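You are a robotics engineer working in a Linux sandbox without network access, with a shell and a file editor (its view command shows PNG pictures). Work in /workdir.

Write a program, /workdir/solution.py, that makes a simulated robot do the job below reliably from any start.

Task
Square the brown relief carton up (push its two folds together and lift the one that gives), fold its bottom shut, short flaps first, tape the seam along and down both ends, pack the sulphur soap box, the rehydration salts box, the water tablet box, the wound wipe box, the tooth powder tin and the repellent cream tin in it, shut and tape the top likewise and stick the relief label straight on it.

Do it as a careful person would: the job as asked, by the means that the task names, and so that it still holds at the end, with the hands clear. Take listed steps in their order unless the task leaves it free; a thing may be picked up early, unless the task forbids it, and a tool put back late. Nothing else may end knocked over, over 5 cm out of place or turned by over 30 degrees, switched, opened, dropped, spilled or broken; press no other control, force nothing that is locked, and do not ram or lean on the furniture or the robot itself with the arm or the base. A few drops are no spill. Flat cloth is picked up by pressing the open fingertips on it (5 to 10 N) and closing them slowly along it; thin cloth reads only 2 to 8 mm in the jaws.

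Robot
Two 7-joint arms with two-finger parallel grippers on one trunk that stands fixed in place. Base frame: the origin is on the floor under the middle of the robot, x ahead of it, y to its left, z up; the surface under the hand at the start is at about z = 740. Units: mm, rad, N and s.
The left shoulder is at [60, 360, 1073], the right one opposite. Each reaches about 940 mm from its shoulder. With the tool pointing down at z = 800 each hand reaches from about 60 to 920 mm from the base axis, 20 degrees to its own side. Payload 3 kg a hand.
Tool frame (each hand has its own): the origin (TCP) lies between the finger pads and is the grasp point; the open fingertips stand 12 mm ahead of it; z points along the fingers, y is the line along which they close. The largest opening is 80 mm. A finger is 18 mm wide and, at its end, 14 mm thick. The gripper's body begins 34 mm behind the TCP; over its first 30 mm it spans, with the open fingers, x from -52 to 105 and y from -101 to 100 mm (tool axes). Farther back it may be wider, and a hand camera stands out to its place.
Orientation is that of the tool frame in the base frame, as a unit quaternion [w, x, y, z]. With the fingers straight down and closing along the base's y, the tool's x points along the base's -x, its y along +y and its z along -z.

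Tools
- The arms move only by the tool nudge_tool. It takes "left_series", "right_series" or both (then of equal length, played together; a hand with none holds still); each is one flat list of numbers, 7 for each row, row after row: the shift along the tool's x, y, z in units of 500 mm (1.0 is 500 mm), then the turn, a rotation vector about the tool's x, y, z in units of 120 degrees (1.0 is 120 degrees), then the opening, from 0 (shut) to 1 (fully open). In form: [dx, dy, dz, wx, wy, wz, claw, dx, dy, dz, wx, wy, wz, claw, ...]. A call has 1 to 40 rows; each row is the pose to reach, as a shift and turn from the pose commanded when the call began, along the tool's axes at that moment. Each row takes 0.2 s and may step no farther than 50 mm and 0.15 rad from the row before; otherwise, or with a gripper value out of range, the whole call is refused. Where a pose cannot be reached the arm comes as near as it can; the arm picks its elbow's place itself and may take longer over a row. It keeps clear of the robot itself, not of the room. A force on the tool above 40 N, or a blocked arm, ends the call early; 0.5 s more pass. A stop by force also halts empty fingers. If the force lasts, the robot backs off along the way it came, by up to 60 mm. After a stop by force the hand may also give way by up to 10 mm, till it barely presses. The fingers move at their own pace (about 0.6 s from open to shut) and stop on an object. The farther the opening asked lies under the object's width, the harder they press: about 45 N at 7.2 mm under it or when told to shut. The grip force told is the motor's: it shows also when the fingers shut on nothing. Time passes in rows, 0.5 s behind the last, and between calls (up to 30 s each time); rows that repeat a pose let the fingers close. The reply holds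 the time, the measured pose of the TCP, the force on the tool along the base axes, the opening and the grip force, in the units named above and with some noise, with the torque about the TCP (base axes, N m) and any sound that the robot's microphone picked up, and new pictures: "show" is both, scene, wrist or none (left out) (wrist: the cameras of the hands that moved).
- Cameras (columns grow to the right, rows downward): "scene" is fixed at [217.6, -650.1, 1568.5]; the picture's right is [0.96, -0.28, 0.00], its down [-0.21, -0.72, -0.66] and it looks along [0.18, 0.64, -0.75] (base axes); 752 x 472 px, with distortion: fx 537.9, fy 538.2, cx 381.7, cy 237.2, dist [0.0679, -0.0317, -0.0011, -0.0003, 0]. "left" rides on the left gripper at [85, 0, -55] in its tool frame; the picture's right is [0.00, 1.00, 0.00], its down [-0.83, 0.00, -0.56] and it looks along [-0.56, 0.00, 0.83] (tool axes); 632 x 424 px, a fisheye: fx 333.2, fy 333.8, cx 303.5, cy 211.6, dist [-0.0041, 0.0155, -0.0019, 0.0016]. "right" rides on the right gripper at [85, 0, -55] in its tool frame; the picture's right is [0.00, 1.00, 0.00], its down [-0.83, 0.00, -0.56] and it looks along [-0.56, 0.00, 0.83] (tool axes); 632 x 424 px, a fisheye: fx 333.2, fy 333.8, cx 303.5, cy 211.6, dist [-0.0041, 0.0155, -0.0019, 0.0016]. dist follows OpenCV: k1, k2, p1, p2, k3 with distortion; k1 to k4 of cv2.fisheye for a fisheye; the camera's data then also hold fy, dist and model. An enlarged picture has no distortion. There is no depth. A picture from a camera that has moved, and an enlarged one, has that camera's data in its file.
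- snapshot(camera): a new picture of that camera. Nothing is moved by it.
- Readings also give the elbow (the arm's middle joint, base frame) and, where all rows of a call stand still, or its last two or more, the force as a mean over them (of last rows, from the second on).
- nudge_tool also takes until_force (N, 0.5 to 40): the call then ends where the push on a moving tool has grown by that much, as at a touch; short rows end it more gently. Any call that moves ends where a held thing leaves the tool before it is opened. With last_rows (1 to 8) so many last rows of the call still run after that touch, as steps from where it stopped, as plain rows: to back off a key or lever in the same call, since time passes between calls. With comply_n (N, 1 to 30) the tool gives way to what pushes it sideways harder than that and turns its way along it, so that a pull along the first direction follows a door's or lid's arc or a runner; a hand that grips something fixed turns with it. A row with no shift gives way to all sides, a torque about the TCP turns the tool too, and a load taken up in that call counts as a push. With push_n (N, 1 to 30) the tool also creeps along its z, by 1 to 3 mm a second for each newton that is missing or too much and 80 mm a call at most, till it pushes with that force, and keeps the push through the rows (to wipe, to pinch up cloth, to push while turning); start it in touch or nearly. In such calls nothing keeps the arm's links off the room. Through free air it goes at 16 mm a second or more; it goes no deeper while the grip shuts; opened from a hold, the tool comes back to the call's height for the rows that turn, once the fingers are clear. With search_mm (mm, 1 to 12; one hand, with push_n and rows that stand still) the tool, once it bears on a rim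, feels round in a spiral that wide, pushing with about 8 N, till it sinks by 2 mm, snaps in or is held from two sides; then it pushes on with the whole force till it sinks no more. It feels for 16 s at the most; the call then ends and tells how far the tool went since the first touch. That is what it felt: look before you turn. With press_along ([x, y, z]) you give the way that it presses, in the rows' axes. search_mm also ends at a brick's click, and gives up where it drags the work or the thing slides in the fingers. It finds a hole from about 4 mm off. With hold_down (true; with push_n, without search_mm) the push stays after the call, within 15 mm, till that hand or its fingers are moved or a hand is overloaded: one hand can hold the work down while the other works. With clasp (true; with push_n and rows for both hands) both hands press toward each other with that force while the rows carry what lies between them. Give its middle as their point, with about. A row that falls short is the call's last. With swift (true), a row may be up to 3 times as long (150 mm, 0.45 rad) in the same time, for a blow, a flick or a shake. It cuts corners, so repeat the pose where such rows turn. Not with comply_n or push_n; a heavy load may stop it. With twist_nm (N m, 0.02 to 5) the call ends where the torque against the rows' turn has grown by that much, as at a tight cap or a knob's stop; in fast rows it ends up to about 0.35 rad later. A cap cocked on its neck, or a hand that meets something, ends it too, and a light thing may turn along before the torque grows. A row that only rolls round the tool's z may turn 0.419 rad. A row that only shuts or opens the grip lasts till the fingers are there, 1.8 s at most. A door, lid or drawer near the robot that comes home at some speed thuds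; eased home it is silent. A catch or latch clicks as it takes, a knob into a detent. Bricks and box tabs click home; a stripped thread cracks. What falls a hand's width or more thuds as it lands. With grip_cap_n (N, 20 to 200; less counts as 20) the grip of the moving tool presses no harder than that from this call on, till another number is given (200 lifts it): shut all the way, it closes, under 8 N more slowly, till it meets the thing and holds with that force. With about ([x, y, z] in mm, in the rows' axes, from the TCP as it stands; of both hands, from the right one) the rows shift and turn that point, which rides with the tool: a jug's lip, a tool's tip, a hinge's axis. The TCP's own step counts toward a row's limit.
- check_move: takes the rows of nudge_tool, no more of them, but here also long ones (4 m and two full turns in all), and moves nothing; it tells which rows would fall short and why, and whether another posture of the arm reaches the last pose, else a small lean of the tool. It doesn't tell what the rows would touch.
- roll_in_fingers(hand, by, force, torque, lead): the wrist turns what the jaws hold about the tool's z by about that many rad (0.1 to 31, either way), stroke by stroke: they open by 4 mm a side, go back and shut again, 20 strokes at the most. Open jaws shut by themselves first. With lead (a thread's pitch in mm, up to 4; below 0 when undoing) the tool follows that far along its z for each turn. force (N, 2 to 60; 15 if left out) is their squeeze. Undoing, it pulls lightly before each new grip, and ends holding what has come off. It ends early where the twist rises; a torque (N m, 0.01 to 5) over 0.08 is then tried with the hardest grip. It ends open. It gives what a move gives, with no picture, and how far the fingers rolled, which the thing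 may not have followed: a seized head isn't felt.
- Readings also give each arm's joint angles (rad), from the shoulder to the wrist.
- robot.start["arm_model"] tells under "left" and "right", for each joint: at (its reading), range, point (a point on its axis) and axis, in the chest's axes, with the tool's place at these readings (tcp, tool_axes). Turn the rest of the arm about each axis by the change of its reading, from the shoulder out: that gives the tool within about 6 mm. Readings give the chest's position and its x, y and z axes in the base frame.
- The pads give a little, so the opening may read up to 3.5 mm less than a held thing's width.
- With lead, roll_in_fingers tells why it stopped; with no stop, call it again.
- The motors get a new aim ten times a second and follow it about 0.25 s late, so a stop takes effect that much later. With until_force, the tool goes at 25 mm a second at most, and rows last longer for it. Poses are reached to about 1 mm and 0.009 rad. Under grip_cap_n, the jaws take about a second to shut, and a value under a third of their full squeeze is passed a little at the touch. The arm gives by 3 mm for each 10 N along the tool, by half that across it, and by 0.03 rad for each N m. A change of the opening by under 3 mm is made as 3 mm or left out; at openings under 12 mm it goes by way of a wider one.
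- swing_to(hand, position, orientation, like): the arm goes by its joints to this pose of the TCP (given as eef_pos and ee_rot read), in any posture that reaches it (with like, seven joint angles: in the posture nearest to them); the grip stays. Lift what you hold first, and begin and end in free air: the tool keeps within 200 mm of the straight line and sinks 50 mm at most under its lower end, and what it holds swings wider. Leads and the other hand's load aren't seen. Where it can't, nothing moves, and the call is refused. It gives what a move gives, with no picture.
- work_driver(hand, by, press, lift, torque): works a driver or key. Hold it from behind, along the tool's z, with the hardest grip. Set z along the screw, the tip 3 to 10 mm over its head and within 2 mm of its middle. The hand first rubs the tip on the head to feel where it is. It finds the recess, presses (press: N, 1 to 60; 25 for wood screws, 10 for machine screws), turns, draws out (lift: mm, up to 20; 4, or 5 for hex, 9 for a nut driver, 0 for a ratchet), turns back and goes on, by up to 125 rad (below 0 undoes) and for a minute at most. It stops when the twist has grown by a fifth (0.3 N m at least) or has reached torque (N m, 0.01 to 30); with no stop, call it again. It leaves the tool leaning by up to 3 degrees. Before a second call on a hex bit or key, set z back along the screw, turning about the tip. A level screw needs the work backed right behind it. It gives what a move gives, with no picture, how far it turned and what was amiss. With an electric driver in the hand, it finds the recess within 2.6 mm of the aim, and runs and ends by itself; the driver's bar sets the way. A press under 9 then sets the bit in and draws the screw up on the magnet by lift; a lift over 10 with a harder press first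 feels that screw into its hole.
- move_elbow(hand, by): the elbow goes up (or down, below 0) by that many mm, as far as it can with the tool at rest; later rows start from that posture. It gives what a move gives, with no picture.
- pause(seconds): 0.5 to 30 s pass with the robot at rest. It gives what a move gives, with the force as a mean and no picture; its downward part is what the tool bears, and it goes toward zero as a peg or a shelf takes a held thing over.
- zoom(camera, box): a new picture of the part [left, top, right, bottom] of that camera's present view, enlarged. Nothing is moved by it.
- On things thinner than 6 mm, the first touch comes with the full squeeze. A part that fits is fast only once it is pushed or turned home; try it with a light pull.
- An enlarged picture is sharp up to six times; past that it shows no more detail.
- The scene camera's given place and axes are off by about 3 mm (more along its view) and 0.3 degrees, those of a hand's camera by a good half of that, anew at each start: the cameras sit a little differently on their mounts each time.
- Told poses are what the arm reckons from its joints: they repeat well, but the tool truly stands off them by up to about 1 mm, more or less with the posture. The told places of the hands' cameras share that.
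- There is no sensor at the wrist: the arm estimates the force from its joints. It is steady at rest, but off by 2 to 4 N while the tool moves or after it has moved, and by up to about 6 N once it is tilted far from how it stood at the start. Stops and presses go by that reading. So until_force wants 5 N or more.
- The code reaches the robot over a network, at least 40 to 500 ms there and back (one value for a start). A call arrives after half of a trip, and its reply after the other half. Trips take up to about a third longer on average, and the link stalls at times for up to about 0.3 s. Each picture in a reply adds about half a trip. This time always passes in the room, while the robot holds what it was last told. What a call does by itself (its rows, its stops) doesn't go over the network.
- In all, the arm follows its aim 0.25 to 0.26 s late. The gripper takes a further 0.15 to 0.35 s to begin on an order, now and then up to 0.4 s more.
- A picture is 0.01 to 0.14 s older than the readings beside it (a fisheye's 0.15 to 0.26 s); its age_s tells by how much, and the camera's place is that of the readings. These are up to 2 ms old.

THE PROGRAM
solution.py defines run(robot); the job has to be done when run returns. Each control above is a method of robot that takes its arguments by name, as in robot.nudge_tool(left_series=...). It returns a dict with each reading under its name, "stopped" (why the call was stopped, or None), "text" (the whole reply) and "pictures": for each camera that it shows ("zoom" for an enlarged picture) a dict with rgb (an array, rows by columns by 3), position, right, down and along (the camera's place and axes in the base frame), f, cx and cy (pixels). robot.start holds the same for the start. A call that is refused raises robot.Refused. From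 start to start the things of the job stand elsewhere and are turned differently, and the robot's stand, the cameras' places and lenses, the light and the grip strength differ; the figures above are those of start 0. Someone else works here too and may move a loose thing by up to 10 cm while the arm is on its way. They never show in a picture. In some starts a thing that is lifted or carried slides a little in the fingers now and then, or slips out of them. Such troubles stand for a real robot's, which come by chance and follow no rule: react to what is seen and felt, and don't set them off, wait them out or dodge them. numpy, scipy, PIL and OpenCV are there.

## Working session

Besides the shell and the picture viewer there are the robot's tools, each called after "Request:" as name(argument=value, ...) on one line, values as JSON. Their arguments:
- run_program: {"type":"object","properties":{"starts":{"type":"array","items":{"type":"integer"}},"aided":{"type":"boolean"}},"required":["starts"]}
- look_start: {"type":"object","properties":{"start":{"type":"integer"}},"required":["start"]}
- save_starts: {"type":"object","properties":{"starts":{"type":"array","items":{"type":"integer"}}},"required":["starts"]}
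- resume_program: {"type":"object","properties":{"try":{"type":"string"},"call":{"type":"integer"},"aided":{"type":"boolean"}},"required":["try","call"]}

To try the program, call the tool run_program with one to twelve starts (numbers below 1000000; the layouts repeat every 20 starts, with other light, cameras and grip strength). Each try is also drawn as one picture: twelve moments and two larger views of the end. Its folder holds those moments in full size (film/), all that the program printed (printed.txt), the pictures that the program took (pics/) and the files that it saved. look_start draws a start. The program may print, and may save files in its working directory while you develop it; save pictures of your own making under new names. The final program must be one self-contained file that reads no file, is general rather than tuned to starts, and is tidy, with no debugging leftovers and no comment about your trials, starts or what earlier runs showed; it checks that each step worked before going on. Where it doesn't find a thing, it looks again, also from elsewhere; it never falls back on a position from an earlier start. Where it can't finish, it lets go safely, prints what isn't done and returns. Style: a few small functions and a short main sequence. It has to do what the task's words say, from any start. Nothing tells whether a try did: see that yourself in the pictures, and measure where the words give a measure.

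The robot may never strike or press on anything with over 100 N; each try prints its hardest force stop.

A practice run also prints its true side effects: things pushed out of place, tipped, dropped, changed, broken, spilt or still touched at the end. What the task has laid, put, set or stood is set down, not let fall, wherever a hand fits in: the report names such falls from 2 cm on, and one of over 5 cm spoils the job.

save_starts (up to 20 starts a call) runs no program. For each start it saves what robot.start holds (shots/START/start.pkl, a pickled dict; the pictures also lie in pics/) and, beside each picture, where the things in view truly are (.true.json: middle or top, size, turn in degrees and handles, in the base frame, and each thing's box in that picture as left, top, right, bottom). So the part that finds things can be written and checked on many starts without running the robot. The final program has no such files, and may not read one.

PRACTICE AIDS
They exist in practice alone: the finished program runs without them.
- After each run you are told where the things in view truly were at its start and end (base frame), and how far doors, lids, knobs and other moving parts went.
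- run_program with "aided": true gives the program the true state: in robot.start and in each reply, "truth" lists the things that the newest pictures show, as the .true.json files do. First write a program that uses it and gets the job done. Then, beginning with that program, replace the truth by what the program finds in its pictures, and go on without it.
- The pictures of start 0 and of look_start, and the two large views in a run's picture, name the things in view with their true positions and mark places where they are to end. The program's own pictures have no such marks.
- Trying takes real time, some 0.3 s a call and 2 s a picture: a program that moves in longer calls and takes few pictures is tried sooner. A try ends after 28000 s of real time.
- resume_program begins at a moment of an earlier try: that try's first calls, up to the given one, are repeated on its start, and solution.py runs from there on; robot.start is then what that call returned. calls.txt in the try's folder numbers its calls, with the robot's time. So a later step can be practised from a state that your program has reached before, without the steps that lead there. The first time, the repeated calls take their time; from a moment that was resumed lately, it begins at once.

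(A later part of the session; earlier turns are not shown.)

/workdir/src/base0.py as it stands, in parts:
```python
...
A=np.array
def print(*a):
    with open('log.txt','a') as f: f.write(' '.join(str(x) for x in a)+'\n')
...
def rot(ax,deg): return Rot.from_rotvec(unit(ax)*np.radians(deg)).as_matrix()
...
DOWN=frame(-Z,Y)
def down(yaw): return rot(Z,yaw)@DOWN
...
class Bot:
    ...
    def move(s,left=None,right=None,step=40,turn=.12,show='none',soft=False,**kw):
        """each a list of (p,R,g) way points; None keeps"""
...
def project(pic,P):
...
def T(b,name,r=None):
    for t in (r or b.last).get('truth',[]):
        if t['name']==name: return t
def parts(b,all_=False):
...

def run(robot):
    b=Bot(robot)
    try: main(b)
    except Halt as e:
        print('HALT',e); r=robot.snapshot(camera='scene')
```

Request:
run_program(starts=[0,1,2,3,4,5,6,7,8,9], aided=true)

```text
start 0: the program ran to its end; ended at 5 s after 2 calls; force stops 0; side effects: none; picture: runs/007_start0/film.png
truly, at the start (base frame, mm): brown relief carton middle [465.0, -46.0, 742.0], turned -77.0 degrees; sulphur soap box middle [277.0, 136.0, 754.0], turned 154.0 degrees; brown relief carton inside top [426.0, -54.0, 838.0], turned -77.0 degrees; rehydration salts box middle [439.0, 288.0, 756.0], turned -159.0 degrees; water tablet box middle [438.0, 141.0, 752.0], turned 58.0 degrees; wound wipe box middle [310.0, 265.0, 755.0], turned 160.0 degrees; tooth powder tin middle [489.0, 393.0, 757.0], turned 120.0 degrees; repellent cream tin middle [588.0, 337.0, 754.0], turned -146.0 degrees; relief label middle [541.0, 164.0, 815.0], turned -101.0 degrees; label feeder middle [568.0, 159.0, 777.0], turned -101.0 degrees; brown relief carton left bottom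 flap middle [373.0, -51.0, 749.0], turned to 0.0 degrees (shut 90.0, open 0.0); brown relief carton left wall middle [461.0, -31.0, 749.0], turned to 2.0 degrees (shut 90.0, open 0.0); brown relief carton front bottom flap middle [373.0, -67.0, 742.0], turned to 0.0 degrees (shut 90.0, open 0.0); brown relief carton left top flap middle [549.0, -11.0, 749.0], turned to 0.0 degrees (shut 90.0, open 0.0); brown relief carton front top flap middle [556.0, -25.0, 742.0], turned to 0.0 degrees (shut 90.0, open 0.0); brown relief carton back bottom flap middle [415.0, -252.0, 752.0], turned to 0.0 degrees (shut 90.0, open 0.0)
truly, at the end (base frame, mm): brown relief carton middle [465.0, -46.0, 742.0], turned -77.0 degrees; sulphur soap box middle [277.0, 136.0, 754.0], turned 154.0 degrees; brown relief carton inside top [426.0, -54.0, 838.0], turned -77.0 degrees; rehydration salts box middle [439.0, 288.0, 756.0], turned -159.0 degrees; water tablet box middle [438.0, 141.0, 752.0], turned 58.0 degrees; wound wipe box middle [310.0, 265.0, 755.0], turned 160.0 degrees; tooth powder tin middle [489.0, 393.0, 757.0], turned 120.0 degrees; repellent cream tin middle [588.0, 337.0, 754.0], turned -146.0 degrees; relief label middle [541.0, 164.0, 815.0], turned -101.0 degrees; label feeder middle [568.0, 159.0, 777.0], turned -101.0 degrees; red tape gun middle [439.0, -458.0, 769.0], turned 0.0 degrees; brown relief carton back bottom flap middle [415.0, -252.0, 752.0], turned to 0.0 degrees (shut 90.0, open 0.0); brown relief carton back wall middle [507.0, -231.0, 752.0], turned to 178.0 degrees (shut 90.0, open 0.0); brown relief carton right bottom flap middle [422.0, -266.0, 745.0], turned to -0.0 degrees (shut 90.0, open 0.0); brown relief carton right wall middle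 [510.0, -246.0, 745.0], turned to 2.0 degrees (shut 90.0, open 0.0); brown relief carton back top flap middle [598.0, -210.0, 752.0], turned to 0.0 degrees (shut 90.0, open 0.0)
truly, parts that move: brown relief carton left bottom flap turns from 90 (shut) to 0 (open) degrees: 0 at the start, 0 to 0 on the way, 0 at the end; brown relief carton left wall turns from 90 (shut) to 0 (open) degrees: 2 at the start, 2 to 2 on the way, 2 at the end; brown relief carton front bottom flap turns from 90 (shut) to 0 (open) degrees: 0 at the start, 0 to 0 on the way, 0 at the end; brown relief carton left top flap turns from 90 (shut) to 0 (open) degrees: 0 at the start, 0 to 0 on the way, 0 at the end; brown relief carton front top flap turns from 90 (shut) to 0 (open) degrees: 0 at the start, 0 to 0 on the way, 0 at the end; brown relief carton back bottom flap turns from 90 (shut) to 0 (open) degrees: 0 at the start, 0 to 0 on the way, 0 at the end; brown relief carton back wall turns from 90 (shut) to 0 (open) degrees: 178 at the start, 178 to 178 on the way, 178 at the end; brown relief carton right bottom flap turns from 90 (shut) to 0 (open) degrees: -0 at the start, -0 to -0 on the way, -0 at the end

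start 1: the program ran to its end; ended at 5 s after 2 calls; force stops 0; side effects: none; picture: runs/007_start1/film.png
truly, at the start (base frame, mm): brown relief carton middle [435.0, -172.0, 742.0], turned -69.0 degrees; sulphur soap box middle [281.0, 138.0, 754.0], turned 87.0 degrees; brown relief carton inside top [398.0, -186.0, 838.0], turned -69.0 degrees; rehydration salts box middle [449.0, 249.0, 756.0], turned 94.0 degrees; water tablet box middle [356.0, 186.0, 752.0], turned -82.0 degrees; wound wipe box middle [327.0, 39.0, 755.0], turned -167.0 degrees; tooth powder tin middle [361.0, 314.0, 757.0], turned -125.0 degrees; repellent cream tin middle [643.0, 242.0, 754.0], turned 112.0 degrees; relief label middle [453.0, 59.0, 815.0], turned -82.0 degrees; label feeder middle [481.0, 63.0, 777.0], turned -82.0 degrees; brown relief carton left top flap middle [513.0, -125.0, 749.0], turned to 0.0 degrees (shut 90.0, open 0.0); brown relief carton left wall middle [430.0, -158.0, 749.0], turned to 2.0 degrees (shut 90.0, open 0.0); brown relief carton front top flap middle [522.0, -138.0, 742.0], turned to 0.0 degrees (shut 90.0, open 0.0); brown relief carton left bottom flap middle [346.0, -191.0, 749.0], turned to 0.0 degrees (shut 90.0, open 0.0); brown relief carton back top flap middle [592.0, -314.0, 752.0], turned to 0.0 degrees (shut 90.0, open 0.0); brown relief carton front bottom flap middle [348.0, -206.0, 742.0], turned to 0.0 degrees (shut 90.0, open 0.0)
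truly, at the end (base frame, mm): brown relief carton middle [435.0, -172.0, 742.0], turned -69.0 degrees; sulphur soap box middle [281.0, 138.0, 754.0], turned 87.0 degrees; brown relief carton inside top [398.0, -186.0, 838.0], turned -69.0 degrees; rehydration salts box middle [449.0, 249.0, 756.0], turned 94.0 degrees; water tablet box middle [356.0, 186.0, 752.0], turned -82.0 degrees; wound wipe box middle [327.0, 39.0, 755.0], turned -167.0 degrees; tooth powder tin middle [361.0, 314.0, 757.0], turned -125.0 degrees; repellent cream tin middle [643.0, 242.0, 754.0], turned 112.0 degrees; relief label middle [453.0, 59.0, 815.0], turned -82.0 degrees; brown relief carton back wall middle [505.0, -349.0, 752.0], turned to 178.0 degrees (shut 90.0, open 0.0); brown relief carton back bottom flap middle [417.0, -383.0, 752.0], turned to 0.0 degrees (shut 90.0, open 0.0); label feeder middle [481.0, 63.0, 777.0], turned -82.0 degrees; brown relief carton right bottom flap middle [426.0, -396.0, 745.0], turned to -0.0 degrees (shut 90.0, open 0.0); brown relief carton back top flap middle [592.0, -314.0, 752.0], turned to 0.0 degrees (shut 90.0, open 0.0); brown relief carton left wall middle [430.0, -158.0, 749.0], turned to 2.0 degrees (shut 90.0, open 0.0); brown relief carton left bottom flap middle [346.0, -191.0, 749.0], turned to 0.0 degrees (shut 90.0, open 0.0)
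truly, parts that move: brown relief carton left top flap turns from 90 (shut) to 0 (open) degrees: 0 at the start, 0 to 0 on the way, 0 at the end; brown relief carton left wall turns from 90 (shut) to 0 (open) degrees: 2 at the start, 2 to 2 on the way, 2 at the end; brown relief carton front top flap turns from 90 (shut) to 0 (open) degrees: 0 at the start, 0 to 0 on the way, 0 at the end; brown relief carton left bottom flap turns from 90 (shut) to 0 (open) degrees: 0 at the start, 0 to 0 on the way, 0 at the end; brown relief carton back top flap turns from 90 (shut) to 0 (open) degrees: 0 at the start, 0 to 0 on the way, 0 at the end; brown relief carton front bottom flap turns from 90 (shut) to 0 (open) degrees: 0 at the start, 0 to 0 on the way, 0 at the end; brown relief carton back wall turns from 90 (shut) to 0 (open) degrees: 178 at the start, 178 to 178 on the way, 178 at the end; brown relief carton back bottom flap turns from 90 (shut) to 0 (open) degrees: 0 at the start, 0 to 0 on the way, 0 at the end

start 2: the program ran to its end; ended at 6 s after 2 calls; force stops 0; side effects: none; picture: runs/007_start2/film.png
truly, at the start (base frame, mm): brown relief carton middle [474.0, -235.0, 742.0], turned -77.0 degrees; sulphur soap box middle [457.0, 142.0, 754.0], turned 134.0 degrees; brown relief carton inside top [435.0, -243.0, 838.0], turned -77.0 degrees; rehydration salts box middle [481.0, 11.0, 756.0], turned -164.0 degrees; water tablet box middle [581.0, 120.0, 752.0], turned 178.0 degrees; wound wipe box middle [442.0, -72.0, 755.0], turned -174.0 degrees; tooth powder tin middle [666.0, 91.0, 757.0], turned -93.0 degrees; repellent cream tin middle [728.0, 169.0, 754.0], turned -162.0 degrees; relief label middle [655.0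, -25.0, 815.0], turned -92.0 degrees; brown relief carton back top flap middle [607.0, -399.0, 752.0], turned to 0.0 degrees (shut 90.0, open 0.0); brown relief carton right top flap middle [607.0, -415.0, 745.0], turned to -0.0 degrees (shut 90.0, open 0.0); brown relief carton left top flap middle [558.0, -200.0, 749.0], turned to 0.0 degrees (shut 90.0, open 0.0); brown relief carton front top flap middle [565.0, -214.0, 742.0], turned to 0.0 degrees (shut 90.0, open 0.0); brown relief carton back wall middle [516.0, -420.0, 752.0], turned to 178.0 degrees (shut 90.0, open 0.0); label feeder middle [683.0, -25.0, 777.0], turned -92.0 degrees; brown relief carton left wall middle [471.0, -220.0, 749.0], turned to 2.0 degrees (shut 90.0, open 0.0)
truly, at the end (base frame, mm): brown relief carton middle [474.0, -235.0, 742.0], turned -77.0 degrees; sulphur soap box middle [457.0, 142.0, 754.0], turned 134.0 degrees; brown relief carton inside top [435.0, -243.0, 838.0], turned -77.0 degrees; rehydration salts box middle [481.0, 11.0, 756.0], turned -164.0 degrees; water tablet box middle [581.0, 120.0, 752.0], turned 178.0 degrees; wound wipe box middle [442.0, -72.0, 755.0], turned -174.0 degrees; tooth powder tin middle [666.0, 91.0, 757.0], turned -93.0 degrees; repellent cream tin middle [728.0, 169.0, 754.0], turned -162.0 degrees; relief label middle [655.0, -25.0, 815.0], turned -92.0 degrees; brown relief carton back wall middle [516.0, -420.0, 752.0], turned to 178.0 degrees (shut 90.0, open 0.0); brown relief carton back bottom flap middle [424.0, -440.0, 752.0], turned to 0.0 degrees (shut 90.0, open 0.0); brown relief carton left wall middle [471.0, -220.0, 749.0], turned to 2.0 degrees (shut 90.0, open 0.0); brown relief carton left bottom flap middle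 [383.0, -240.0, 749.0], turned to 0.0 degrees (shut 90.0, open 0.0); brown relief carton front bottom flap middle [382.0, -255.0, 742.0], turned to 0.0 degrees (shut 90.0, open 0.0); brown relief carton right bottom flap middle [431.0, -454.0, 745.0], turned to -0.0 degrees (shut 90.0, open 0.0); brown relief carton back top flap middle [607.0, -399.0, 752.0], turned to 0.0 degrees (shut 90.0, open 0.0)
truly, parts that move: brown relief carton back top flap turns from 90 (shut) to 0 (open) degrees: 0 at the start, 0 to 0 on the way, 0 at the end; brown relief carton right top flap turns from 90 (shut) to 0 (open) degrees: -0 at the start, -0 to -0 on the way, -0 at the end; brown relief carton left top flap turns from 90 (shut) to 0 (open) degrees: 0 at the start, 0 to 0 on the way, 0 at the end; brown relief carton front top flap turns from 90 (shut) to 0 (open) degrees: 0 at the start, 0 to 0 on the way, 0 at the end; brown relief carton back wall turns from 90 (shut) to 0 (open) degrees: 178 at the start, 178 to 178 on the way, 178 at the end; brown relief carton left wall turns from 90 (shut) to 0 (open) degrees: 2 at the start, 2 to 2 on the way, 2 at the end; brown relief carton left bottom flap turns from 90 (shut) to 0 (open) degrees: 0 at the start, 0 to 0 on the way, 0 at the end; brown relief carton front bottom flap turns from 90 (shut) to 0 (open) degrees: 0 at the start, 0 to 0 on the way, 0 at the end

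start 3: the program ran to its end; ended at 4 s after 2 calls; force stops 0; side effects: none; picture: runs/007_start3/film.png
truly, at the start (base frame, mm): brown relief carton middle [403.0, -85.0, 742.0], turned -90.0 degrees; sulphur soap box middle [290.0, 134.0, 754.0], turned 53.0 degrees; brown relief carton inside top [363.0, -85.0, 838.0], turned -90.0 degrees; rehydration salts box middle [424.0, 316.0, 756.0], turned 82.0 degrees; water tablet box middle [286.0, 251.0, 752.0], turned -121.0 degrees; wound wipe box middle [397.0, 193.0, 755.0], turned 33.0 degrees; tooth powder tin middle [543.0, 265.0, 757.0], turned -21.0 degrees; repellent cream tin middle [629.0, 251.0, 754.0], turned -128.0 degrees; relief label middle [516.0, 116.0, 815.0], turned -90.0 degrees; carton leaflet middle [757.0, -180.0, 873.0], turned -90.0 degrees; brown relief carton left top flap middle [493.0, -70.0, 749.0], turned to 0.0 degrees (shut 90.0, open 0.0); brown relief carton front top flap middle [497.0, -85.0, 742.0], turned to 0.0 degrees (shut 90.0, open 0.0); brown relief carton back top flap middle [497.0, -275.0, 752.0], turned to 0.0 degrees (shut 90.0, open 0.0); label feeder middle [544.0, 116.0, 777.0], turned -90.0 degrees; brown relief carton left wall middle [403.0, -70.0, 749.0], turned to 2.0 degrees (shut 90.0, open 0.0); brown relief carton back wall middle [403.0, -275.0, 752.0], turned to 178.0 degrees (shut 90.0, open 0.0)
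truly, at the end (base frame, mm): brown relief carton middle [403.0, -85.0, 742.0], turned -90.0 degrees; sulphur soap box middle [290.0, 134.0, 754.0], turned 53.0 degrees; brown relief carton inside top [363.0, -85.0, 838.0], turned -90.0 degrees; rehydration salts box middle [424.0, 316.0, 756.0], turned 82.0 degrees; water tablet box middle [286.0, 251.0, 752.0], turned -121.0 degrees; wound wipe box middle [397.0, 193.0, 755.0], turned 33.0 degrees; tooth powder tin middle [543.0, 265.0, 757.0], turned -21.0 degrees; repellent cream tin middle [629.0, 251.0, 754.0], turned -128.0 degrees; relief label middle [516.0, 116.0, 815.0], turned -90.0 degrees; label feeder middle [544.0, 116.0, 777.0], turned -90.0 degrees; brown relief carton back top flap middle [497.0, -275.0, 752.0], turned to 0.0 degrees (shut 90.0, open 0.0); brown relief carton back wall middle [403.0, -275.0, 752.0], turned to 178.0 degrees (shut 90.0, open 0.0); red tape gun middle [427.0, -501.0, 769.0], turned 2.0 degrees; brown relief carton back bottom flap middle [309.0, -275.0, 752.0], turned to 0.0 degrees (shut 90.0, open 0.0); carton leaflet middle [757.0, -180.0, 873.0], turned -90.0 degrees
truly, parts that move: brown relief carton left top flap turns from 90 (shut) to 0 (open) degrees: 0 at the start, 0 to 0 on the way, 0 at the end; brown relief carton front top flap turns from 90 (shut) to 0 (open) degrees: 0 at the start, 0 to 0 on the way, 0 at the end; brown relief carton back top flap turns from 90 (shut) to 0 (open) degrees: 0 at the start, 0 to 0 on the way, 0 at the end; brown relief carton left wall turns from 90 (shut) to 0 (open) degrees: 2 at the start, 2 to 2 on the way, 2 at the end; brown relief carton back wall turns from 90 (shut) to 0 (open) degrees: 178 at the start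, 178 to 178 on the way, 178 at the end; brown relief carton back bottom flap turns from 90 (shut) to 0 (open) degrees: 0 at the start, 0 to 0 on the way, 0 at the end

start 4: the program ran to its end; ended at 5 s after 2 calls; force stops 0; side effects: none; picture: runs/007_start4/film.png
truly, at the start (base frame, mm): brown relief carton middle [419.0, -103.0, 742.0], turned -78.0 degrees; sulphur soap box middle [507.0, 180.0, 754.0], turned 135.0 degrees; brown relief carton inside top [380.0, -111.0, 838.0], turned -78.0 degrees; rehydration salts box middle [381.0, 215.0, 756.0], turned 175.0 degrees; water tablet box middle [541.0, 299.0, 752.0], turned 54.0 degrees; wound wipe box middle [458.0, 77.0, 755.0], turned 129.0 degrees; tooth powder tin middle [673.0, 247.0, 757.0], turned -121.0 degrees; repellent cream tin middle [759.0, 245.0, 754.0], turned -87.0 degrees; relief label middle [639.0, 122.0, 815.0], turned -83.0 degrees; brown relief carton back top flap middle [549.0, -270.0, 752.0], turned to 0.0 degrees (shut 90.0, open 0.0); brown relief carton right top flap middle [548.0, -286.0, 745.0], turned to -0.0 degrees (shut 90.0, open 0.0); brown relief carton back wall middle [457.0, -289.0, 752.0], turned to 178.0 degrees (shut 90.0, open 0.0); brown relief carton right wall middle [460.0, -304.0, 745.0], turned to 2.0 degrees (shut 90.0, open 0.0); brown relief carton front top flap middle [511.0, -84.0, 742.0], turned to 0.0 degrees (shut 90.0, open 0.0); brown relief carton left top flap middle [504.0, -70.0, 749.0], turned to 0.0 degrees (shut 90.0, open 0.0); red tape gun middle [579.0, -460.0, 769.0], turned -22.0 degrees
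truly, at the end (base frame, mm): brown relief carton middle [419.0, -103.0, 742.0], turned -78.0 degrees; sulphur soap box middle [507.0, 180.0, 754.0], turned 135.0 degrees; brown relief carton inside top [380.0, -111.0, 838.0], turned -78.0 degrees; rehydration salts box middle [381.0, 215.0, 756.0], turned 175.0 degrees; water tablet box middle [541.0, 299.0, 752.0], turned 54.0 degrees; wound wipe box middle [458.0, 77.0, 755.0], turned 129.0 degrees; tooth powder tin middle [673.0, 247.0, 757.0], turned -121.0 degrees; repellent cream tin middle [759.0, 245.0, 754.0], turned -87.0 degrees; relief label middle [639.0, 122.0, 815.0], turned -83.0 degrees; brown relief carton back wall middle [457.0, -289.0, 752.0], turned to 178.0 degrees (shut 90.0, open 0.0); brown relief carton right wall middle [460.0, -304.0, 745.0], turned to 2.0 degrees (shut 90.0, open 0.0); brown relief carton back top flap middle [549.0, -270.0, 752.0], turned to 0.0 degrees (shut 90.0, open 0.0); brown relief carton back bottom flap middle [365.0, -308.0, 752.0], turned to 0.0 degrees (shut 90.0, open 0.0); brown relief carton right top flap middle [548.0, -286.0, 745.0], turned to -0.0 degrees (shut 90.0, open 0.0); brown relief carton right bottom flap middle [372.0, -322.0, 745.0], turned to -0.0 degrees (shut 90.0, open 0.0); red tape gun middle [579.0, -460.0, 769.0], turned -22.0 degrees
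truly, parts that move: brown relief carton back top flap turns from 90 (shut) to 0 (open) degrees: 0 at the start, 0 to 0 on the way, 0 at the end; brown relief carton right top flap turns from 90 (shut) to 0 (open) degrees: -0 at the start, -0 to -0 on the way, -0 at the end; brown relief carton back wall turns from 90 (shut) to 0 (open) degrees: 178 at the start, 178 to 178 on the way, 178 at the end; brown relief carton right wall turns from 90 (shut) to 0 (open) degrees: 2 at the start, 2 to 2 on the way, 2 at the end; brown relief carton front top flap turns from 90 (shut) to 0 (open) degrees: 0 at the start, 0 to 0 on the way, 0 at the end; brown relief carton left top flap turns from 90 (shut) to 0 (open) degrees: 0 at the start, 0 to 0 on the way, 0 at the end; brown relief carton back bottom flap turns from 90 (shut) to 0 (open) degrees: 0 at the start, 0 to 0 on the way, 0 at the end; brown relief carton right bottom flap turns from 90 (shut) to 0 (open) degrees: -0 at the start, -0 to -0 on the way, -0 at the end

start 5: the program ran to its end; ended at 4 s after 2 calls; force stops 0; side effects: none; picture: runs/007_start5/film.png
truly, at the start (base frame, mm): brown relief carton middle [608.0, -55.0, 742.0], turned -125.0 degrees; sulphur soap box middle [442.0, 136.0, 754.0], turned -124.0 degrees; brown relief carton inside top [575.0, -32.0, 838.0], turned -125.0 degrees; rehydration salts box middle [575.0, 217.0, 756.0], turned 3.0 degrees; water tablet box middle [455.0, 317.0, 752.0], turned -93.0 degrees; wound wipe box middle [585.0, 325.0, 755.0], turned 127.0 degrees; tooth powder tin middle [568.0, 133.0, 757.0], turned -81.0 degrees; repellent cream tin middle [714.0, 349.0, 754.0], turned 38.0 degrees; relief label middle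 [682.0, 171.0, 815.0], turned -87.0 degrees; brown relief carton left bottom flap middle [542.0, 9.0, 749.0], turned to 0.0 degrees (shut 90.0, open 0.0); brown relief carton front bottom flap middle [530.0, -2.0, 742.0], turned to 0.0 degrees (shut 90.0, open 0.0); brown relief carton back bottom flap middle [423.0, -158.0, 752.0], turned to 0.0 degrees (shut 90.0, open 0.0); brown relief carton right bottom flap middle [417.0, -172.0, 745.0], turned to -0.0 degrees (shut 90.0, open 0.0); brown relief carton left wall middle [616.0, -42.0, 749.0], turned to 2.0 degrees (shut 90.0, open 0.0); brown relief carton back wall middle [500.0, -211.0, 752.0], turned to 178.0 degrees (shut 90.0, open 0.0); brown relief carton right wall middle [491.0, -224.0, 745.0], turned to 2.0 degrees (shut 90.0, open 0.0)
truly, at the end (base frame, mm): sulphur soap box middle [442.0, 136.0, 754.0], turned -124.0 degrees; brown relief carton inside top [575.0, -32.0, 838.0], turned -125.0 degrees; rehydration salts box middle [575.0, 217.0, 756.0], turned 3.0 degrees; water tablet box middle [455.0, 317.0, 752.0], turned -93.0 degrees; wound wipe box middle [585.0, 325.0, 755.0], turned 127.0 degrees; tooth powder tin middle [568.0, 133.0, 757.0], turned -81.0 degrees; repellent cream tin middle [714.0, 349.0, 754.0], turned 38.0 degrees; relief label middle [682.0, 171.0, 815.0], turned -87.0 degrees; brown relief carton back wall middle [500.0, -211.0, 752.0], turned to 178.0 degrees (shut 90.0, open 0.0); brown relief carton back top flap middle [577.0, -264.0, 752.0], turned to 0.0 degrees (shut 90.0, open 0.0); brown relief carton right wall middle [491.0, -224.0, 745.0], turned to 2.0 degrees (shut 90.0, open 0.0); brown relief carton right top flap middle [565.0, -275.0, 745.0],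 turned to -0.0 degrees (shut 90.0, open 0.0); brown relief carton back bottom flap middle [423.0, -158.0, 752.0], turned to 0.0 degrees (shut 90.0, open 0.0); brown relief carton right bottom flap middle [417.0, -172.0, 745.0], turned to -0.0 degrees (shut 90.0, open 0.0); label feeder middle [710.0, 172.0, 777.0], turned -87.0 degrees; red tape gun middle [616.0, -495.0, 769.0], turned -2.0 degrees
truly, parts that move: brown relief carton left bottom flap turns from 90 (shut) to 0 (open) degrees: 0 at the start, 0 to 0 on the way, 0 at the end; brown relief carton front bottom flap turns from 90 (shut) to 0 (open) degrees: 0 at the start, 0 to 0 on the way, 0 at the end; brown relief carton back bottom flap turns from 90 (shut) to 0 (open) degrees: 0 at the start, 0 to 0 on the way, 0 at the end; brown relief carton right bottom flap turns from 90 (shut) to 0 (open) degrees: -0 at the start, -0 to -0 on the way, -0 at the end; brown relief carton left wall turns from 90 (shut) to 0 (open) degrees: 2 at the start, 2 to 2 on the way, 2 at the end; brown relief carton back wall turns from 90 (shut) to 0 (open) degrees: 178 at the start, 178 to 178 on the way, 178 at the end; brown relief carton right wall turns from 90 (shut) to 0 (open) degrees: 2 at the start, 2 to 2 on the way, 2 at the end; brown relief carton back top flap turns from 90 (shut) to 0 (open) degrees: 0 at the start, 0 to 0 on the way, 0 at the end

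start 6: the program ran to its end; ended at 5 s after 2 calls; force stops 0; side effects: none; picture: runs/007_start6/film.png
truly, at the start (base frame, mm): brown relief carton middle [471.0, -220.0, 742.0], turned -70.0 degrees; sulphur soap box middle [389.0, 59.0, 754.0], turned 168.0 degrees; brown relief carton inside top [434.0, -234.0, 838.0], turned -70.0 degrees; rehydration salts box middle [509.0, 73.0, 756.0], turned 154.0 degrees; water tablet box middle [388.0, 179.0, 752.0], turned -61.0 degrees; wound wipe box middle [517.0, -34.0, 755.0], turned 74.0 degrees; tooth powder tin middle [718.0, 177.0, 757.0], turned 107.0 degrees; repellent cream tin middle [639.0, 122.0, 754.0], turned -61.0 degrees; relief label middle [639.0, 7.0, 815.0], turned -103.0 degrees; label feeder middle [666.0, 1.0, 777.0], turned -103.0 degrees; brown relief carton left wall middle [466.0, -206.0, 749.0], turned to 2.0 degrees (shut 90.0, open 0.0); brown relief carton left top flap middle [551.0, -176.0, 749.0], turned to 0.0 degrees (shut 90.0, open 0.0); brown relief carton front top flap middle [559.0, -189.0, 742.0], turned to 0.0 degrees (shut 90.0, open 0.0); brown relief carton left bottom flap middle [381.0, -237.0, 749.0], turned to 0.0 degrees (shut 90.0, open 0.0); brown relief carton front bottom flap middle [383.0, -252.0, 742.0], turned to 0.0 degrees (shut 90.0, open 0.0); brown relief carton back wall middle [535.0, -399.0, 752.0], turned to 178.0 degrees (shut 90.0, open 0.0)
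truly, at the end (base frame, mm): brown relief carton middle [471.0, -220.0, 742.0], turned -70.0 degrees; sulphur soap box middle [389.0, 59.0, 754.0], turned 168.0 degrees; brown relief carton inside top [434.0, -234.0, 838.0], turned -70.0 degrees; rehydration salts box middle [509.0, 73.0, 756.0], turned 154.0 degrees; water tablet box middle [388.0, 179.0, 752.0], turned -61.0 degrees; wound wipe box middle [517.0, -34.0, 755.0], turned 74.0 degrees; tooth powder tin middle [718.0, 177.0, 757.0], turned 107.0 degrees; repellent cream tin middle [639.0, 122.0, 754.0], turned -61.0 degrees; relief label middle [639.0, 7.0, 815.0], turned -103.0 degrees; brown relief carton back wall middle [535.0, -399.0, 752.0], turned to 178.0 degrees (shut 90.0, open 0.0); brown relief carton back bottom flap middle [447.0, -431.0, 752.0], turned to 0.0 degrees (shut 90.0, open 0.0); brown relief carton left wall middle [466.0, -206.0, 749.0], turned to 2.0 degrees (shut 90.0, open 0.0); brown relief carton left bottom flap middle [381.0, -237.0, 749.0], turned to 0.0 degrees (shut 90.0, open 0.0); brown relief carton front bottom flap middle [383.0, -252.0, 742.0], turned to 0.0 degrees (shut 90.0, open 0.0); brown relief carton back top flap middle [624.0, -367.0, 752.0], turned to 0.0 degrees (shut 90.0, open 0.0); brown relief carton left top flap middle [551.0, -176.0, 749.0], turned to 0.0 degrees (shut 90.0, open 0.0)
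truly, parts that move: brown relief carton left wall turns from 90 (shut) to 0 (open) degrees: 2 at the start, 2 to 2 on the way, 2 at the end; brown relief carton left top flap turns from 90 (shut) to 0 (open) degrees: 0 at the start, 0 to 0 on the way, 0 at the end; brown relief carton front top flap turns from 90 (shut) to 0 (open) degrees: 0 at the start, 0 to 0 on the way, 0 at the end; brown relief carton left bottom flap turns from 90 (shut) to 0 (open) degrees: 0 at the start, 0 to 0 on the way, 0 at the end; brown relief carton front bottom flap turns from 90 (shut) to 0 (open) degrees: 0 at the start, 0 to 0 on the way, 0 at the end; brown relief carton back wall turns from 90 (shut) to 0 (open) degrees: 178 at the start, 178 to 178 on the way, 178 at the end; brown relief carton back bottom flap turns from 90 (shut) to 0 (open) degrees: 0 at the start, 0 to 0 on the way, 0 at the end; brown relief carton back top flap turns from 90 (shut) to 0 (open) degrees: 0 at the start, 0 to 0 on the way, 0 at the end

start 7: the program ran to its end; ended at 4 s after 2 calls; force stops 0; side effects: none; picture: runs/007_start7/film.png
truly, at the start (base frame, mm): brown relief carton middle [403.0, -85.0, 742.0], turned -90.0 degrees; sulphur soap box middle [428.0, 329.0, 754.0], turned 153.0 degrees; brown relief carton inside top [363.0, -85.0, 838.0], turned -90.0 degrees; rehydration salts box middle [383.0, 220.0, 756.0], turned -88.0 degrees; water tablet box middle [270.0, 140.0, 752.0], turned -107.0 degrees; wound wipe box middle [401.0, 85.0, 755.0], turned -57.0 degrees; tooth powder tin middle [337.0, 305.0, 757.0], turned 45.0 degrees; repellent cream tin middle [646.0, 223.0, 754.0], turned 97.0 degrees; relief label middle [516.0,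 116.0, 815.0], turned -90.0 degrees; label feeder middle [544.0, 116.0, 777.0], turned -90.0 degrees; carton leaflet middle [757.0, -180.0, 873.0], turned -90.0 degrees; brown relief carton left top flap middle [493.0, -70.0, 749.0], turned to 0.0 degrees (shut 90.0, open 0.0); brown relief carton front top flap middle [497.0, -85.0, 742.0], turned to 0.0 degrees (shut 90.0, open 0.0); brown relief carton back top flap middle [497.0, -275.0, 752.0], turned to 0.0 degrees (shut 90.0, open 0.0); brown relief carton right top flap middle [493.0, -290.0, 745.0], turned to -0.0 degrees (shut 90.0, open 0.0); brown relief carton left wall middle [403.0, -70.0, 749.0], turned to 2.0 degrees (shut 90.0, open 0.0)
truly, at the end (base frame, mm): brown relief carton middle [403.0, -85.0, 742.0], turned -90.0 degrees; sulphur soap box middle [428.0, 329.0, 754.0], turned 153.0 degrees; brown relief carton inside top [363.0, -85.0, 838.0], turned -90.0 degrees; rehydration salts box middle [383.0, 220.0, 756.0], turned -88.0 degrees; water tablet box middle [270.0, 140.0, 752.0], turned -107.0 degrees; wound wipe box middle [401.0, 85.0, 755.0], turned -57.0 degrees; tooth powder tin middle [337.0, 305.0, 757.0], turned 45.0 degrees; repellent cream tin middle [646.0, 223.0, 754.0], turned 97.0 degrees; relief label middle [516.0, 116.0, 815.0], turned -90.0 degrees; label feeder middle [544.0, 116.0, 777.0], turned -90.0 degrees; brown relief carton back top flap middle [497.0, -275.0, 752.0], turned to 0.0 degrees (shut 90.0, open 0.0); brown relief carton back wall middle [403.0, -275.0, 752.0], turned to 178.0 degrees (shut 90.0, open 0.0); brown relief carton right top flap middle [493.0, -290.0, 745.0], turned to -0.0 degrees (shut 90.0, open 0.0); brown relief carton right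 wall middle [403.0, -290.0, 745.0], turned to 2.0 degrees (shut 90.0, open 0.0); red tape gun middle [427.0, -501.0, 769.0], turned 2.0 degrees; brown relief carton back bottom flap middle [309.0, -275.0, 752.0], turned to 0.0 degrees (shut 90.0, open 0.0)
truly, parts that move: brown relief carton left top flap turns from 90 (shut) to 0 (open) degrees: 0 at the start, 0 to 0 on the way, 0 at the end; brown relief carton front top flap turns from 90 (shut) to 0 (open) degrees: 0 at the start, 0 to 0 on the way, 0 at the end; brown relief carton back top flap turns from 90 (shut) to 0 (open) degrees: 0 at the start, 0 to 0 on the way, 0 at the end; brown relief carton right top flap turns from 90 (shut) to 0 (open) degrees: -0 at the start, -0 to -0 on the way, -0 at the end; brown relief carton left wall turns from 90 (shut) to 0 (open) degrees: 2 at the start, 2 to 2 on the way, 2 at the end; brown relief carton back wall turns from 90 (shut) to 0 (open) degrees: 178 at the start, 178 to 178 on the way, 178 at the end; brown relief carton right wall turns from 90 (shut) to 0 (open) degrees: 2 at the start, 2 to 2 on the way, 2 at the end; brown relief carton back bottom flap turns from 90 (shut) to 0 (open) degrees: 0 at the start, 0 to 0 on the way, 0 at the end

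start 8: the program ran to its end; ended at 5 s after 2 calls; force stops 0; side effects: none; picture: runs/007_start8/film.png
truly, at the start (base frame, mm): brown relief carton middle [403.0, -235.0, 742.0], turned -90.0 degrees; sulphur soap box middle [279.0, -74.0, 754.0], turned 87.0 degrees; brown relief carton inside top [363.0, -235.0, 838.0], turned -90.0 degrees; rehydration salts box middle [400.0, 62.0, 756.0], turned -102.0 degrees; water tablet box middle [271.0, 114.0, 752.0], turned 140.0 degrees; wound wipe box middle [604.0, 161.0, 755.0], turned -171.0 degrees; tooth powder tin middle [418.0, 173.0, 757.0], turned -168.0 degrees; repellent cream tin middle [504.0, 170.0, 754.0], turned 111.0 degrees; relief label middle [516.0, -34.0, 815.0], turned -90.0 degrees; carton leaflet middle [757.0, -330.0, 873.0], turned -90.0 degrees; label feeder middle [544.0, -34.0, 777.0], turned -90.0 degrees; brown relief carton back top flap middle [497.0, -425.0, 752.0], turned to 0.0 degrees (shut 90.0, open 0.0); brown relief carton left top flap middle [493.0, -220.0, 749.0], turned to 0.0 degrees (shut 90.0, open 0.0); brown relief carton right top flap middle [493.0, -440.0, 745.0], turned to -0.0 degrees (shut 90.0, open 0.0); brown relief carton front top flap middle [497.0, -235.0, 742.0], turned to 0.0 degrees (shut 90.0, open 0.0); brown relief carton back wall middle [403.0, -425.0, 752.0], turned to 178.0 degrees (shut 90.0, open 0.0)
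truly, at the end (base frame, mm): brown relief carton middle [403.0, -235.0, 742.0], turned -90.0 degrees; sulphur soap box middle [279.0, -74.0, 754.0], turned 87.0 degrees; brown relief carton inside top [363.0, -235.0, 838.0], turned -90.0 degrees; rehydration salts box middle [400.0, 62.0, 756.0], turned -102.0 degrees; water tablet box middle [271.0, 114.0, 752.0], turned 140.0 degrees; wound wipe box middle [604.0, 161.0, 755.0], turned -171.0 degrees; tooth powder tin middle [418.0, 173.0, 757.0], turned -168.0 degrees; repellent cream tin middle [504.0, 170.0, 754.0], turned 111.0 degrees; relief label middle [516.0, -34.0, 815.0], turned -90.0 degrees; brown relief carton back top flap middle [497.0, -425.0, 752.0], turned to 0.0 degrees (shut 90.0, open 0.0); brown relief carton back wall middle [403.0, -425.0, 752.0], turned to 178.0 degrees (shut 90.0, open 0.0); brown relief carton left top flap middle [493.0, -220.0, 749.0], turned to 0.0 degrees (shut 90.0, open 0.0); brown relief carton front top flap middle [497.0, -235.0, 742.0], turned to 0.0 degrees (shut 90.0, open 0.0); brown relief carton right top flap middle [493.0, -440.0, 745.0], turned to -0.0 degrees (shut 90.0, open 0.0); brown relief carton left wall middle [403.0, -220.0, 749.0], turned to 2.0 degrees (shut 90.0, open 0.0); brown relief carton right wall middle [403.0, -440.0, 745.0], turned to 2.0 degrees (shut 90.0, open 0.0)
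truly, parts that move: brown relief carton back top flap turns from 90 (shut) to 0 (open) degrees: 0 at the start, 0 to 0 on the way, 0 at the end; brown relief carton left top flap turns from 90 (shut) to 0 (open) degrees: 0 at the start, 0 to 0 on the way, 0 at the end; brown relief carton right top flap turns from 90 (shut) to 0 (open) degrees: -0 at the start, -0 to -0 on the way, -0 at the end; brown relief carton front top flap turns from 90 (shut) to 0 (open) degrees: 0 at the start, 0 to 0 on the way, 0 at the end; brown relief carton back wall turns from 90 (shut) to 0 (open) degrees: 178 at the start, 178 to 178 on the way, 178 at the end; brown relief carton left wall turns from 90 (shut) to 0 (open) degrees: 2 at the start, 2 to 2 on the way, 2 at the end; brown relief carton left bottom flap turns from 90 (shut) to 0 (open) degrees: 0 at the start, 0 to 0 on the way, 0 at the end; brown relief carton front bottom flap turns from 90 (shut) to 0 (open) degrees: 0 at the start, 0 to 0 on the way, 0 at the end

start 9: the program ran to its end; ended at 6 s after 2 calls; force stops 0; side effects: none; picture: runs/007_start9/film.png
truly, at the start (base frame, mm): brown relief carton middle [503.0, -135.0, 742.0], turned -90.0 degrees; sulphur soap box middle [462.0, 265.0, 754.0], turned 143.0 degrees; brown relief carton inside top [463.0, -135.0, 838.0], turned -90.0 degrees; rehydration salts box middle [531.0, 170.0, 756.0], turned 7.0 degrees; water tablet box middle [424.0, 130.0, 752.0], turned -120.0 degrees; wound wipe box middle [452.0, 12.0, 755.0], turned 3.0 degrees; tooth powder tin middle [566.0, 250.0, 757.0], turned 28.0 degrees; repellent cream tin middle [664.0, 230.0, 754.0], turned -23.0 degrees; relief label middle [616.0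, 66.0, 815.0], turned -90.0 degrees; brown relief carton left top flap middle [593.0, -120.0, 749.0], turned to 0.0 degrees (shut 90.0, open 0.0); brown relief carton front top flap middle [597.0, -135.0, 742.0], turned to 0.0 degrees (shut 90.0, open 0.0); brown relief carton back top flap middle [597.0, -325.0, 752.0], turned to 0.0 degrees (shut 90.0, open 0.0); brown relief carton left wall middle [503.0, -120.0, 749.0], turned to 2.0 degrees (shut 90.0, open 0.0); brown relief carton back wall middle [503.0, -325.0, 752.0], turned to 178.0 degrees (shut 90.0, open 0.0); carton leaflet middle [857.0, -230.0, 873.0], turned -90.0 degrees; label feeder middle [644.0, 66.0, 777.0], turned -90.0 degrees
truly, at the end (base frame, mm): brown relief carton middle [503.0, -135.0, 742.0], turned -90.0 degrees; sulphur soap box middle [462.0, 265.0, 754.0], turned 143.0 degrees; brown relief carton inside top [463.0, -135.0, 838.0], turned -90.0 degrees; rehydration salts box middle [531.0, 170.0, 756.0], turned 7.0 degrees; water tablet box middle [424.0, 130.0, 752.0], turned -120.0 degrees; wound wipe box middle [452.0, 12.0, 755.0], turned 3.0 degrees; tooth powder tin middle [566.0, 250.0, 757.0], turned 28.0 degrees; repellent cream tin middle [664.0, 230.0, 754.0], turned -23.0 degrees; relief label middle [616.0, 66.0, 815.0], turned -90.0 degrees; brown relief carton back wall middle [503.0, -325.0, 752.0], turned to 178.0 degrees (shut 90.0, open 0.0); brown relief carton back bottom flap middle [409.0, -325.0, 752.0], turned to 0.0 degrees (shut 90.0, open 0.0); brown relief carton back top flap middle [597.0, -325.0, 752.0], turned to 0.0 degrees (shut 90.0, open 0.0); label feeder middle [644.0, 66.0, 777.0], turned -90.0 degrees; red tape gun middle [527.0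, -551.0, 769.0], turned 2.0 degrees; brown relief carton left wall middle [503.0, -120.0, 749.0], turned to 2.0 degrees (shut 90.0, open 0.0); brown relief carton front bottom flap middle [409.0, -135.0, 742.0], turned to 0.0 degrees (shut 90.0, open 0.0)
truly, parts that move: brown relief carton left top flap turns from 90 (shut) to 0 (open) degrees: 0 at the start, 0 to 0 on the way, 0 at the end; brown relief carton front top flap turns from 90 (shut) to 0 (open) degrees: 0 at the start, 0 to 0 on the way, 0 at the end; brown relief carton back top flap turns from 90 (shut) to 0 (open) degrees: 0 at the start, 0 to 0 on the way, 0 at the end; brown relief carton left wall turns from 90 (shut) to 0 (open) degrees: 2 at the start, 2 to 2 on the way, 2 at the end; brown relief carton back wall turns from 90 (shut) to 0 (open) degrees: 178 at the start, 178 to 178 on the way, 178 at the end; brown relief carton back bottom flap turns from 90 (shut) to 0 (open) degrees: 0 at the start, 0 to 0 on the way, 0 at the end; brown relief carton left bottom flap turns from 90 (shut) to 0 (open) degrees: 0 at the start, 0 to 0 on the way, 0 at the end; brown relief carton front bottom flap turns from 90 (shut) to 0 (open) degrees: 0 at the start, 0 to 0 on the way, 0 at the end
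```

```bash
cd /workdir; cat > devlib.py <<'EOF'
import numpy as np, json, cv2, sys, glob
from PIL import Image
exec(open('/workdir/src/base0.py').read().split('def run(')[0].replace("def print(*a):","def _p(*a):"))
def loadpic(f):
    f=f.replace('.png','')
    d=json.load(open(f+'.json')); d={k:(np.array(v) if isinstance(v,list) else v) for k,v in d.items()}
    d['rgb']=np.array(Image.open(f+'.png').convert('RGB')); return d
def ortho(pic,o,ex,ey,nx,ny):
    g=np.stack(np.meshgrid(np.arange(nx),np.arange(ny)),-1).astype(float)
    P=A(o)+g[...,:1]*A(ex)+g[...,1:]*A(ey)
    uv=project(pic,P.reshape(-1,3)).reshape(ny,nx,2).astype(np.float32)
    return cv2.remap(pic['rgb'],uv[...,0],uv[...,1],cv2.INTER_LINEAR)
EOF
python3 - <<'EOF'
from devlib import *
out=[]
for i in range(10):
    d=f'runs/007_start{i}/pics/'
    fl=sorted(glob.glob(d+'*left.png'))[-1]; fr=sorted(glob.glob(d+'*right.png'))[-1]
    s=2.6
    a=ortho(loadpic(fl),[1000,500,745],[0,-s,0],[-s,0,0],520,330)
    b=ortho(loadpic(fr),[1000,500,745],[0,-s,0],[-s,0,0],520,330)
    a[:,190:]=b[:,190:]
    for x in range(200,1000,200): cv2.line(a,(0,int((1000-x)/s)),(519,int((1000-x)/s)),(255,255,0),1)
    for y in range(-800,500,400): cv2.line(a,(int((500-y)/s),0),(int((500-y)/s),330),(255,255,0),1)
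    cv2.putText(a,str(i),(5,20),0,.7,(255,0,0),2)
    out.append(a)
out=[out[i] for i in (0,1,2,3,4,5,6,8,9)]
Image.fromarray(np.vstack([np.hstack(out[k:k+3]) for k in (0,3,6)])).save('v/m.png')
EOF
```

```text
(no output)
```

View /workdir/v/m.png

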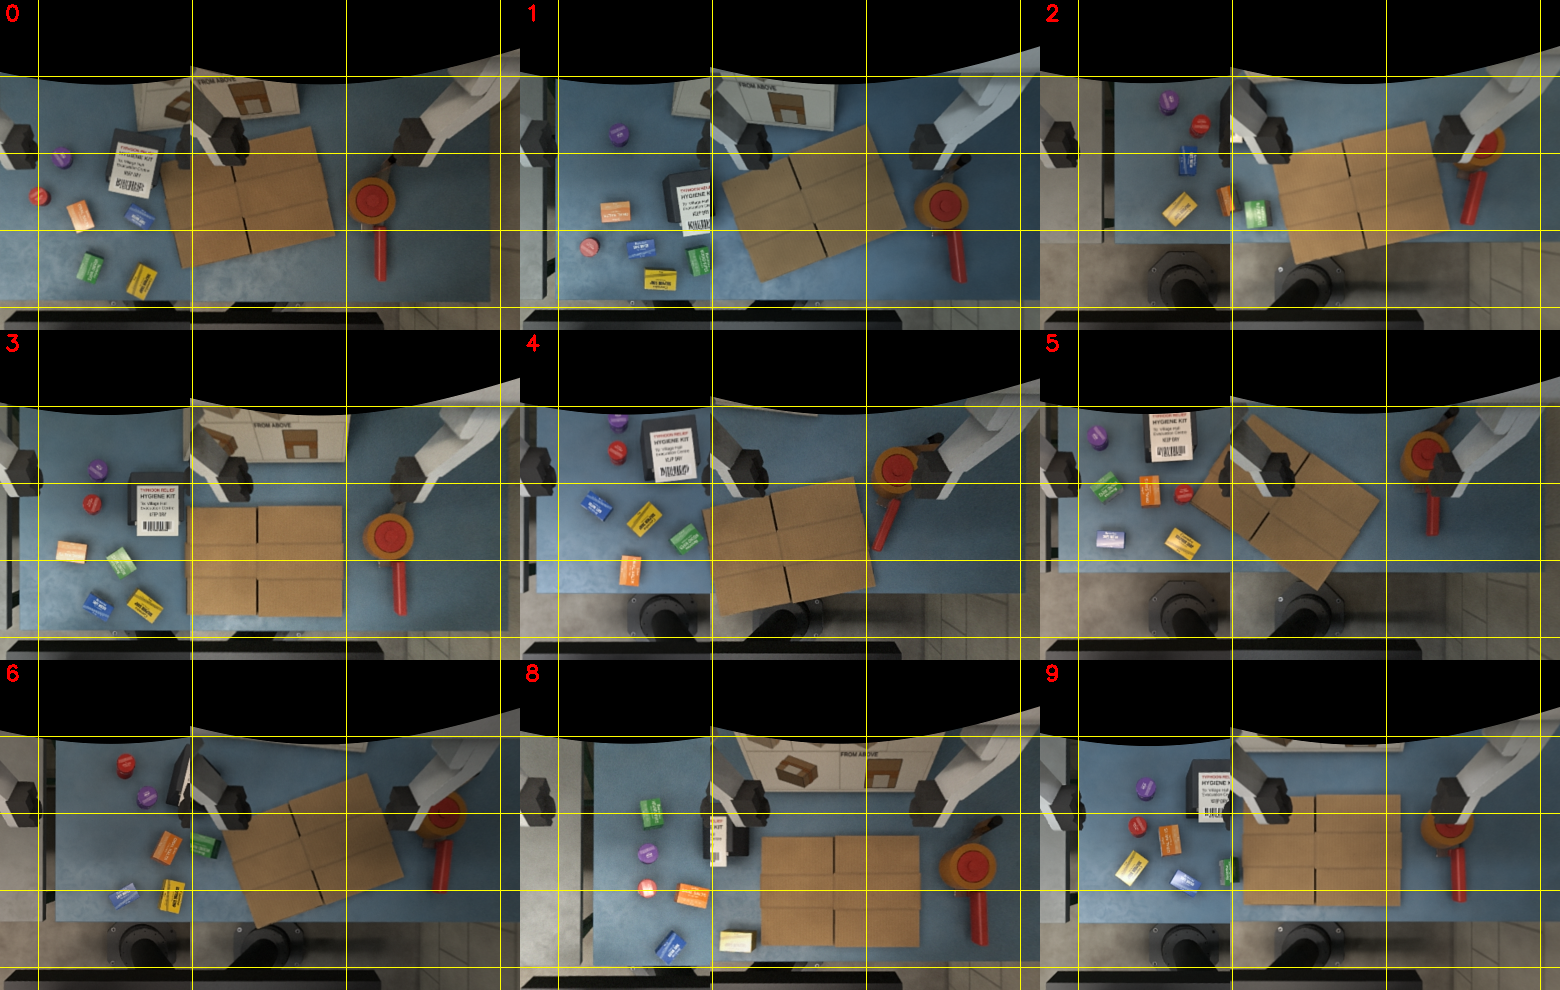

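```bash
cd /workdir; cat > src/e1.py <<'EOF'
def main(b):
    b.move(right=([403,-330,900],DOWN,80),left=([353,-60,960],down(-90),45))
    b.move(right=([403,-330,780],DOWN))
    b.move(right=([403,-330,755],DOWN),step=3,until_force=6)
    p=b.cmd['right'][0]+[0,0,-2]
    b.move(right=[(p,DOWN)]*3)
    b.move(right=(p+[-50,0,0],DOWN),step=10)
    b.move(right=(p+[-50,0,130],down(-90)),show='scene'); parts(b)
    c=T(b,'brown relief carton'); Rc=rot(Z,c['yaw']+90); o=A([*c['centre'][:2],740])
    P=lambda u,v,z:o+Rc@A([u,v,z])
    RL=Rc@down(-90); RR=Rc@down(-90)
    b.move(left=(P(0,125,160),RL,45),right=(P(0,-317,160),RR,45))
    b.move(left=(P(0,125,30),RL),right=(P(0,-317,30),RR))
    b.move(left=(P(0,125,13),RL),right=(P(0,-317,13.5),RR),step=10)
    b.move(left=(P(0,119,13),RL),right=(P(0,-311,13.5),RR),step=3,show='scene'); parts(b)
    for v in (-308,-305,-303,-301):
        b.move(left=[(P(0,119,13),RL)]*4,right=[(P(0,v,13.5),RR)]*4,show='scene'); parts(b)
    for z,v in ((18,-301),(25,-301),(35,-301),(35,-299),(35,-297),(35,-295),(35,-292),(40,-289)):
        b.move(left=[(P(0,119,13),RL)]*4,right=[(P(0,v,z),RR)]*4,show='scene'); parts(b)
EOF
cat src/base0.py src/e1.py > solution.py
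```

```text
(no output)
```

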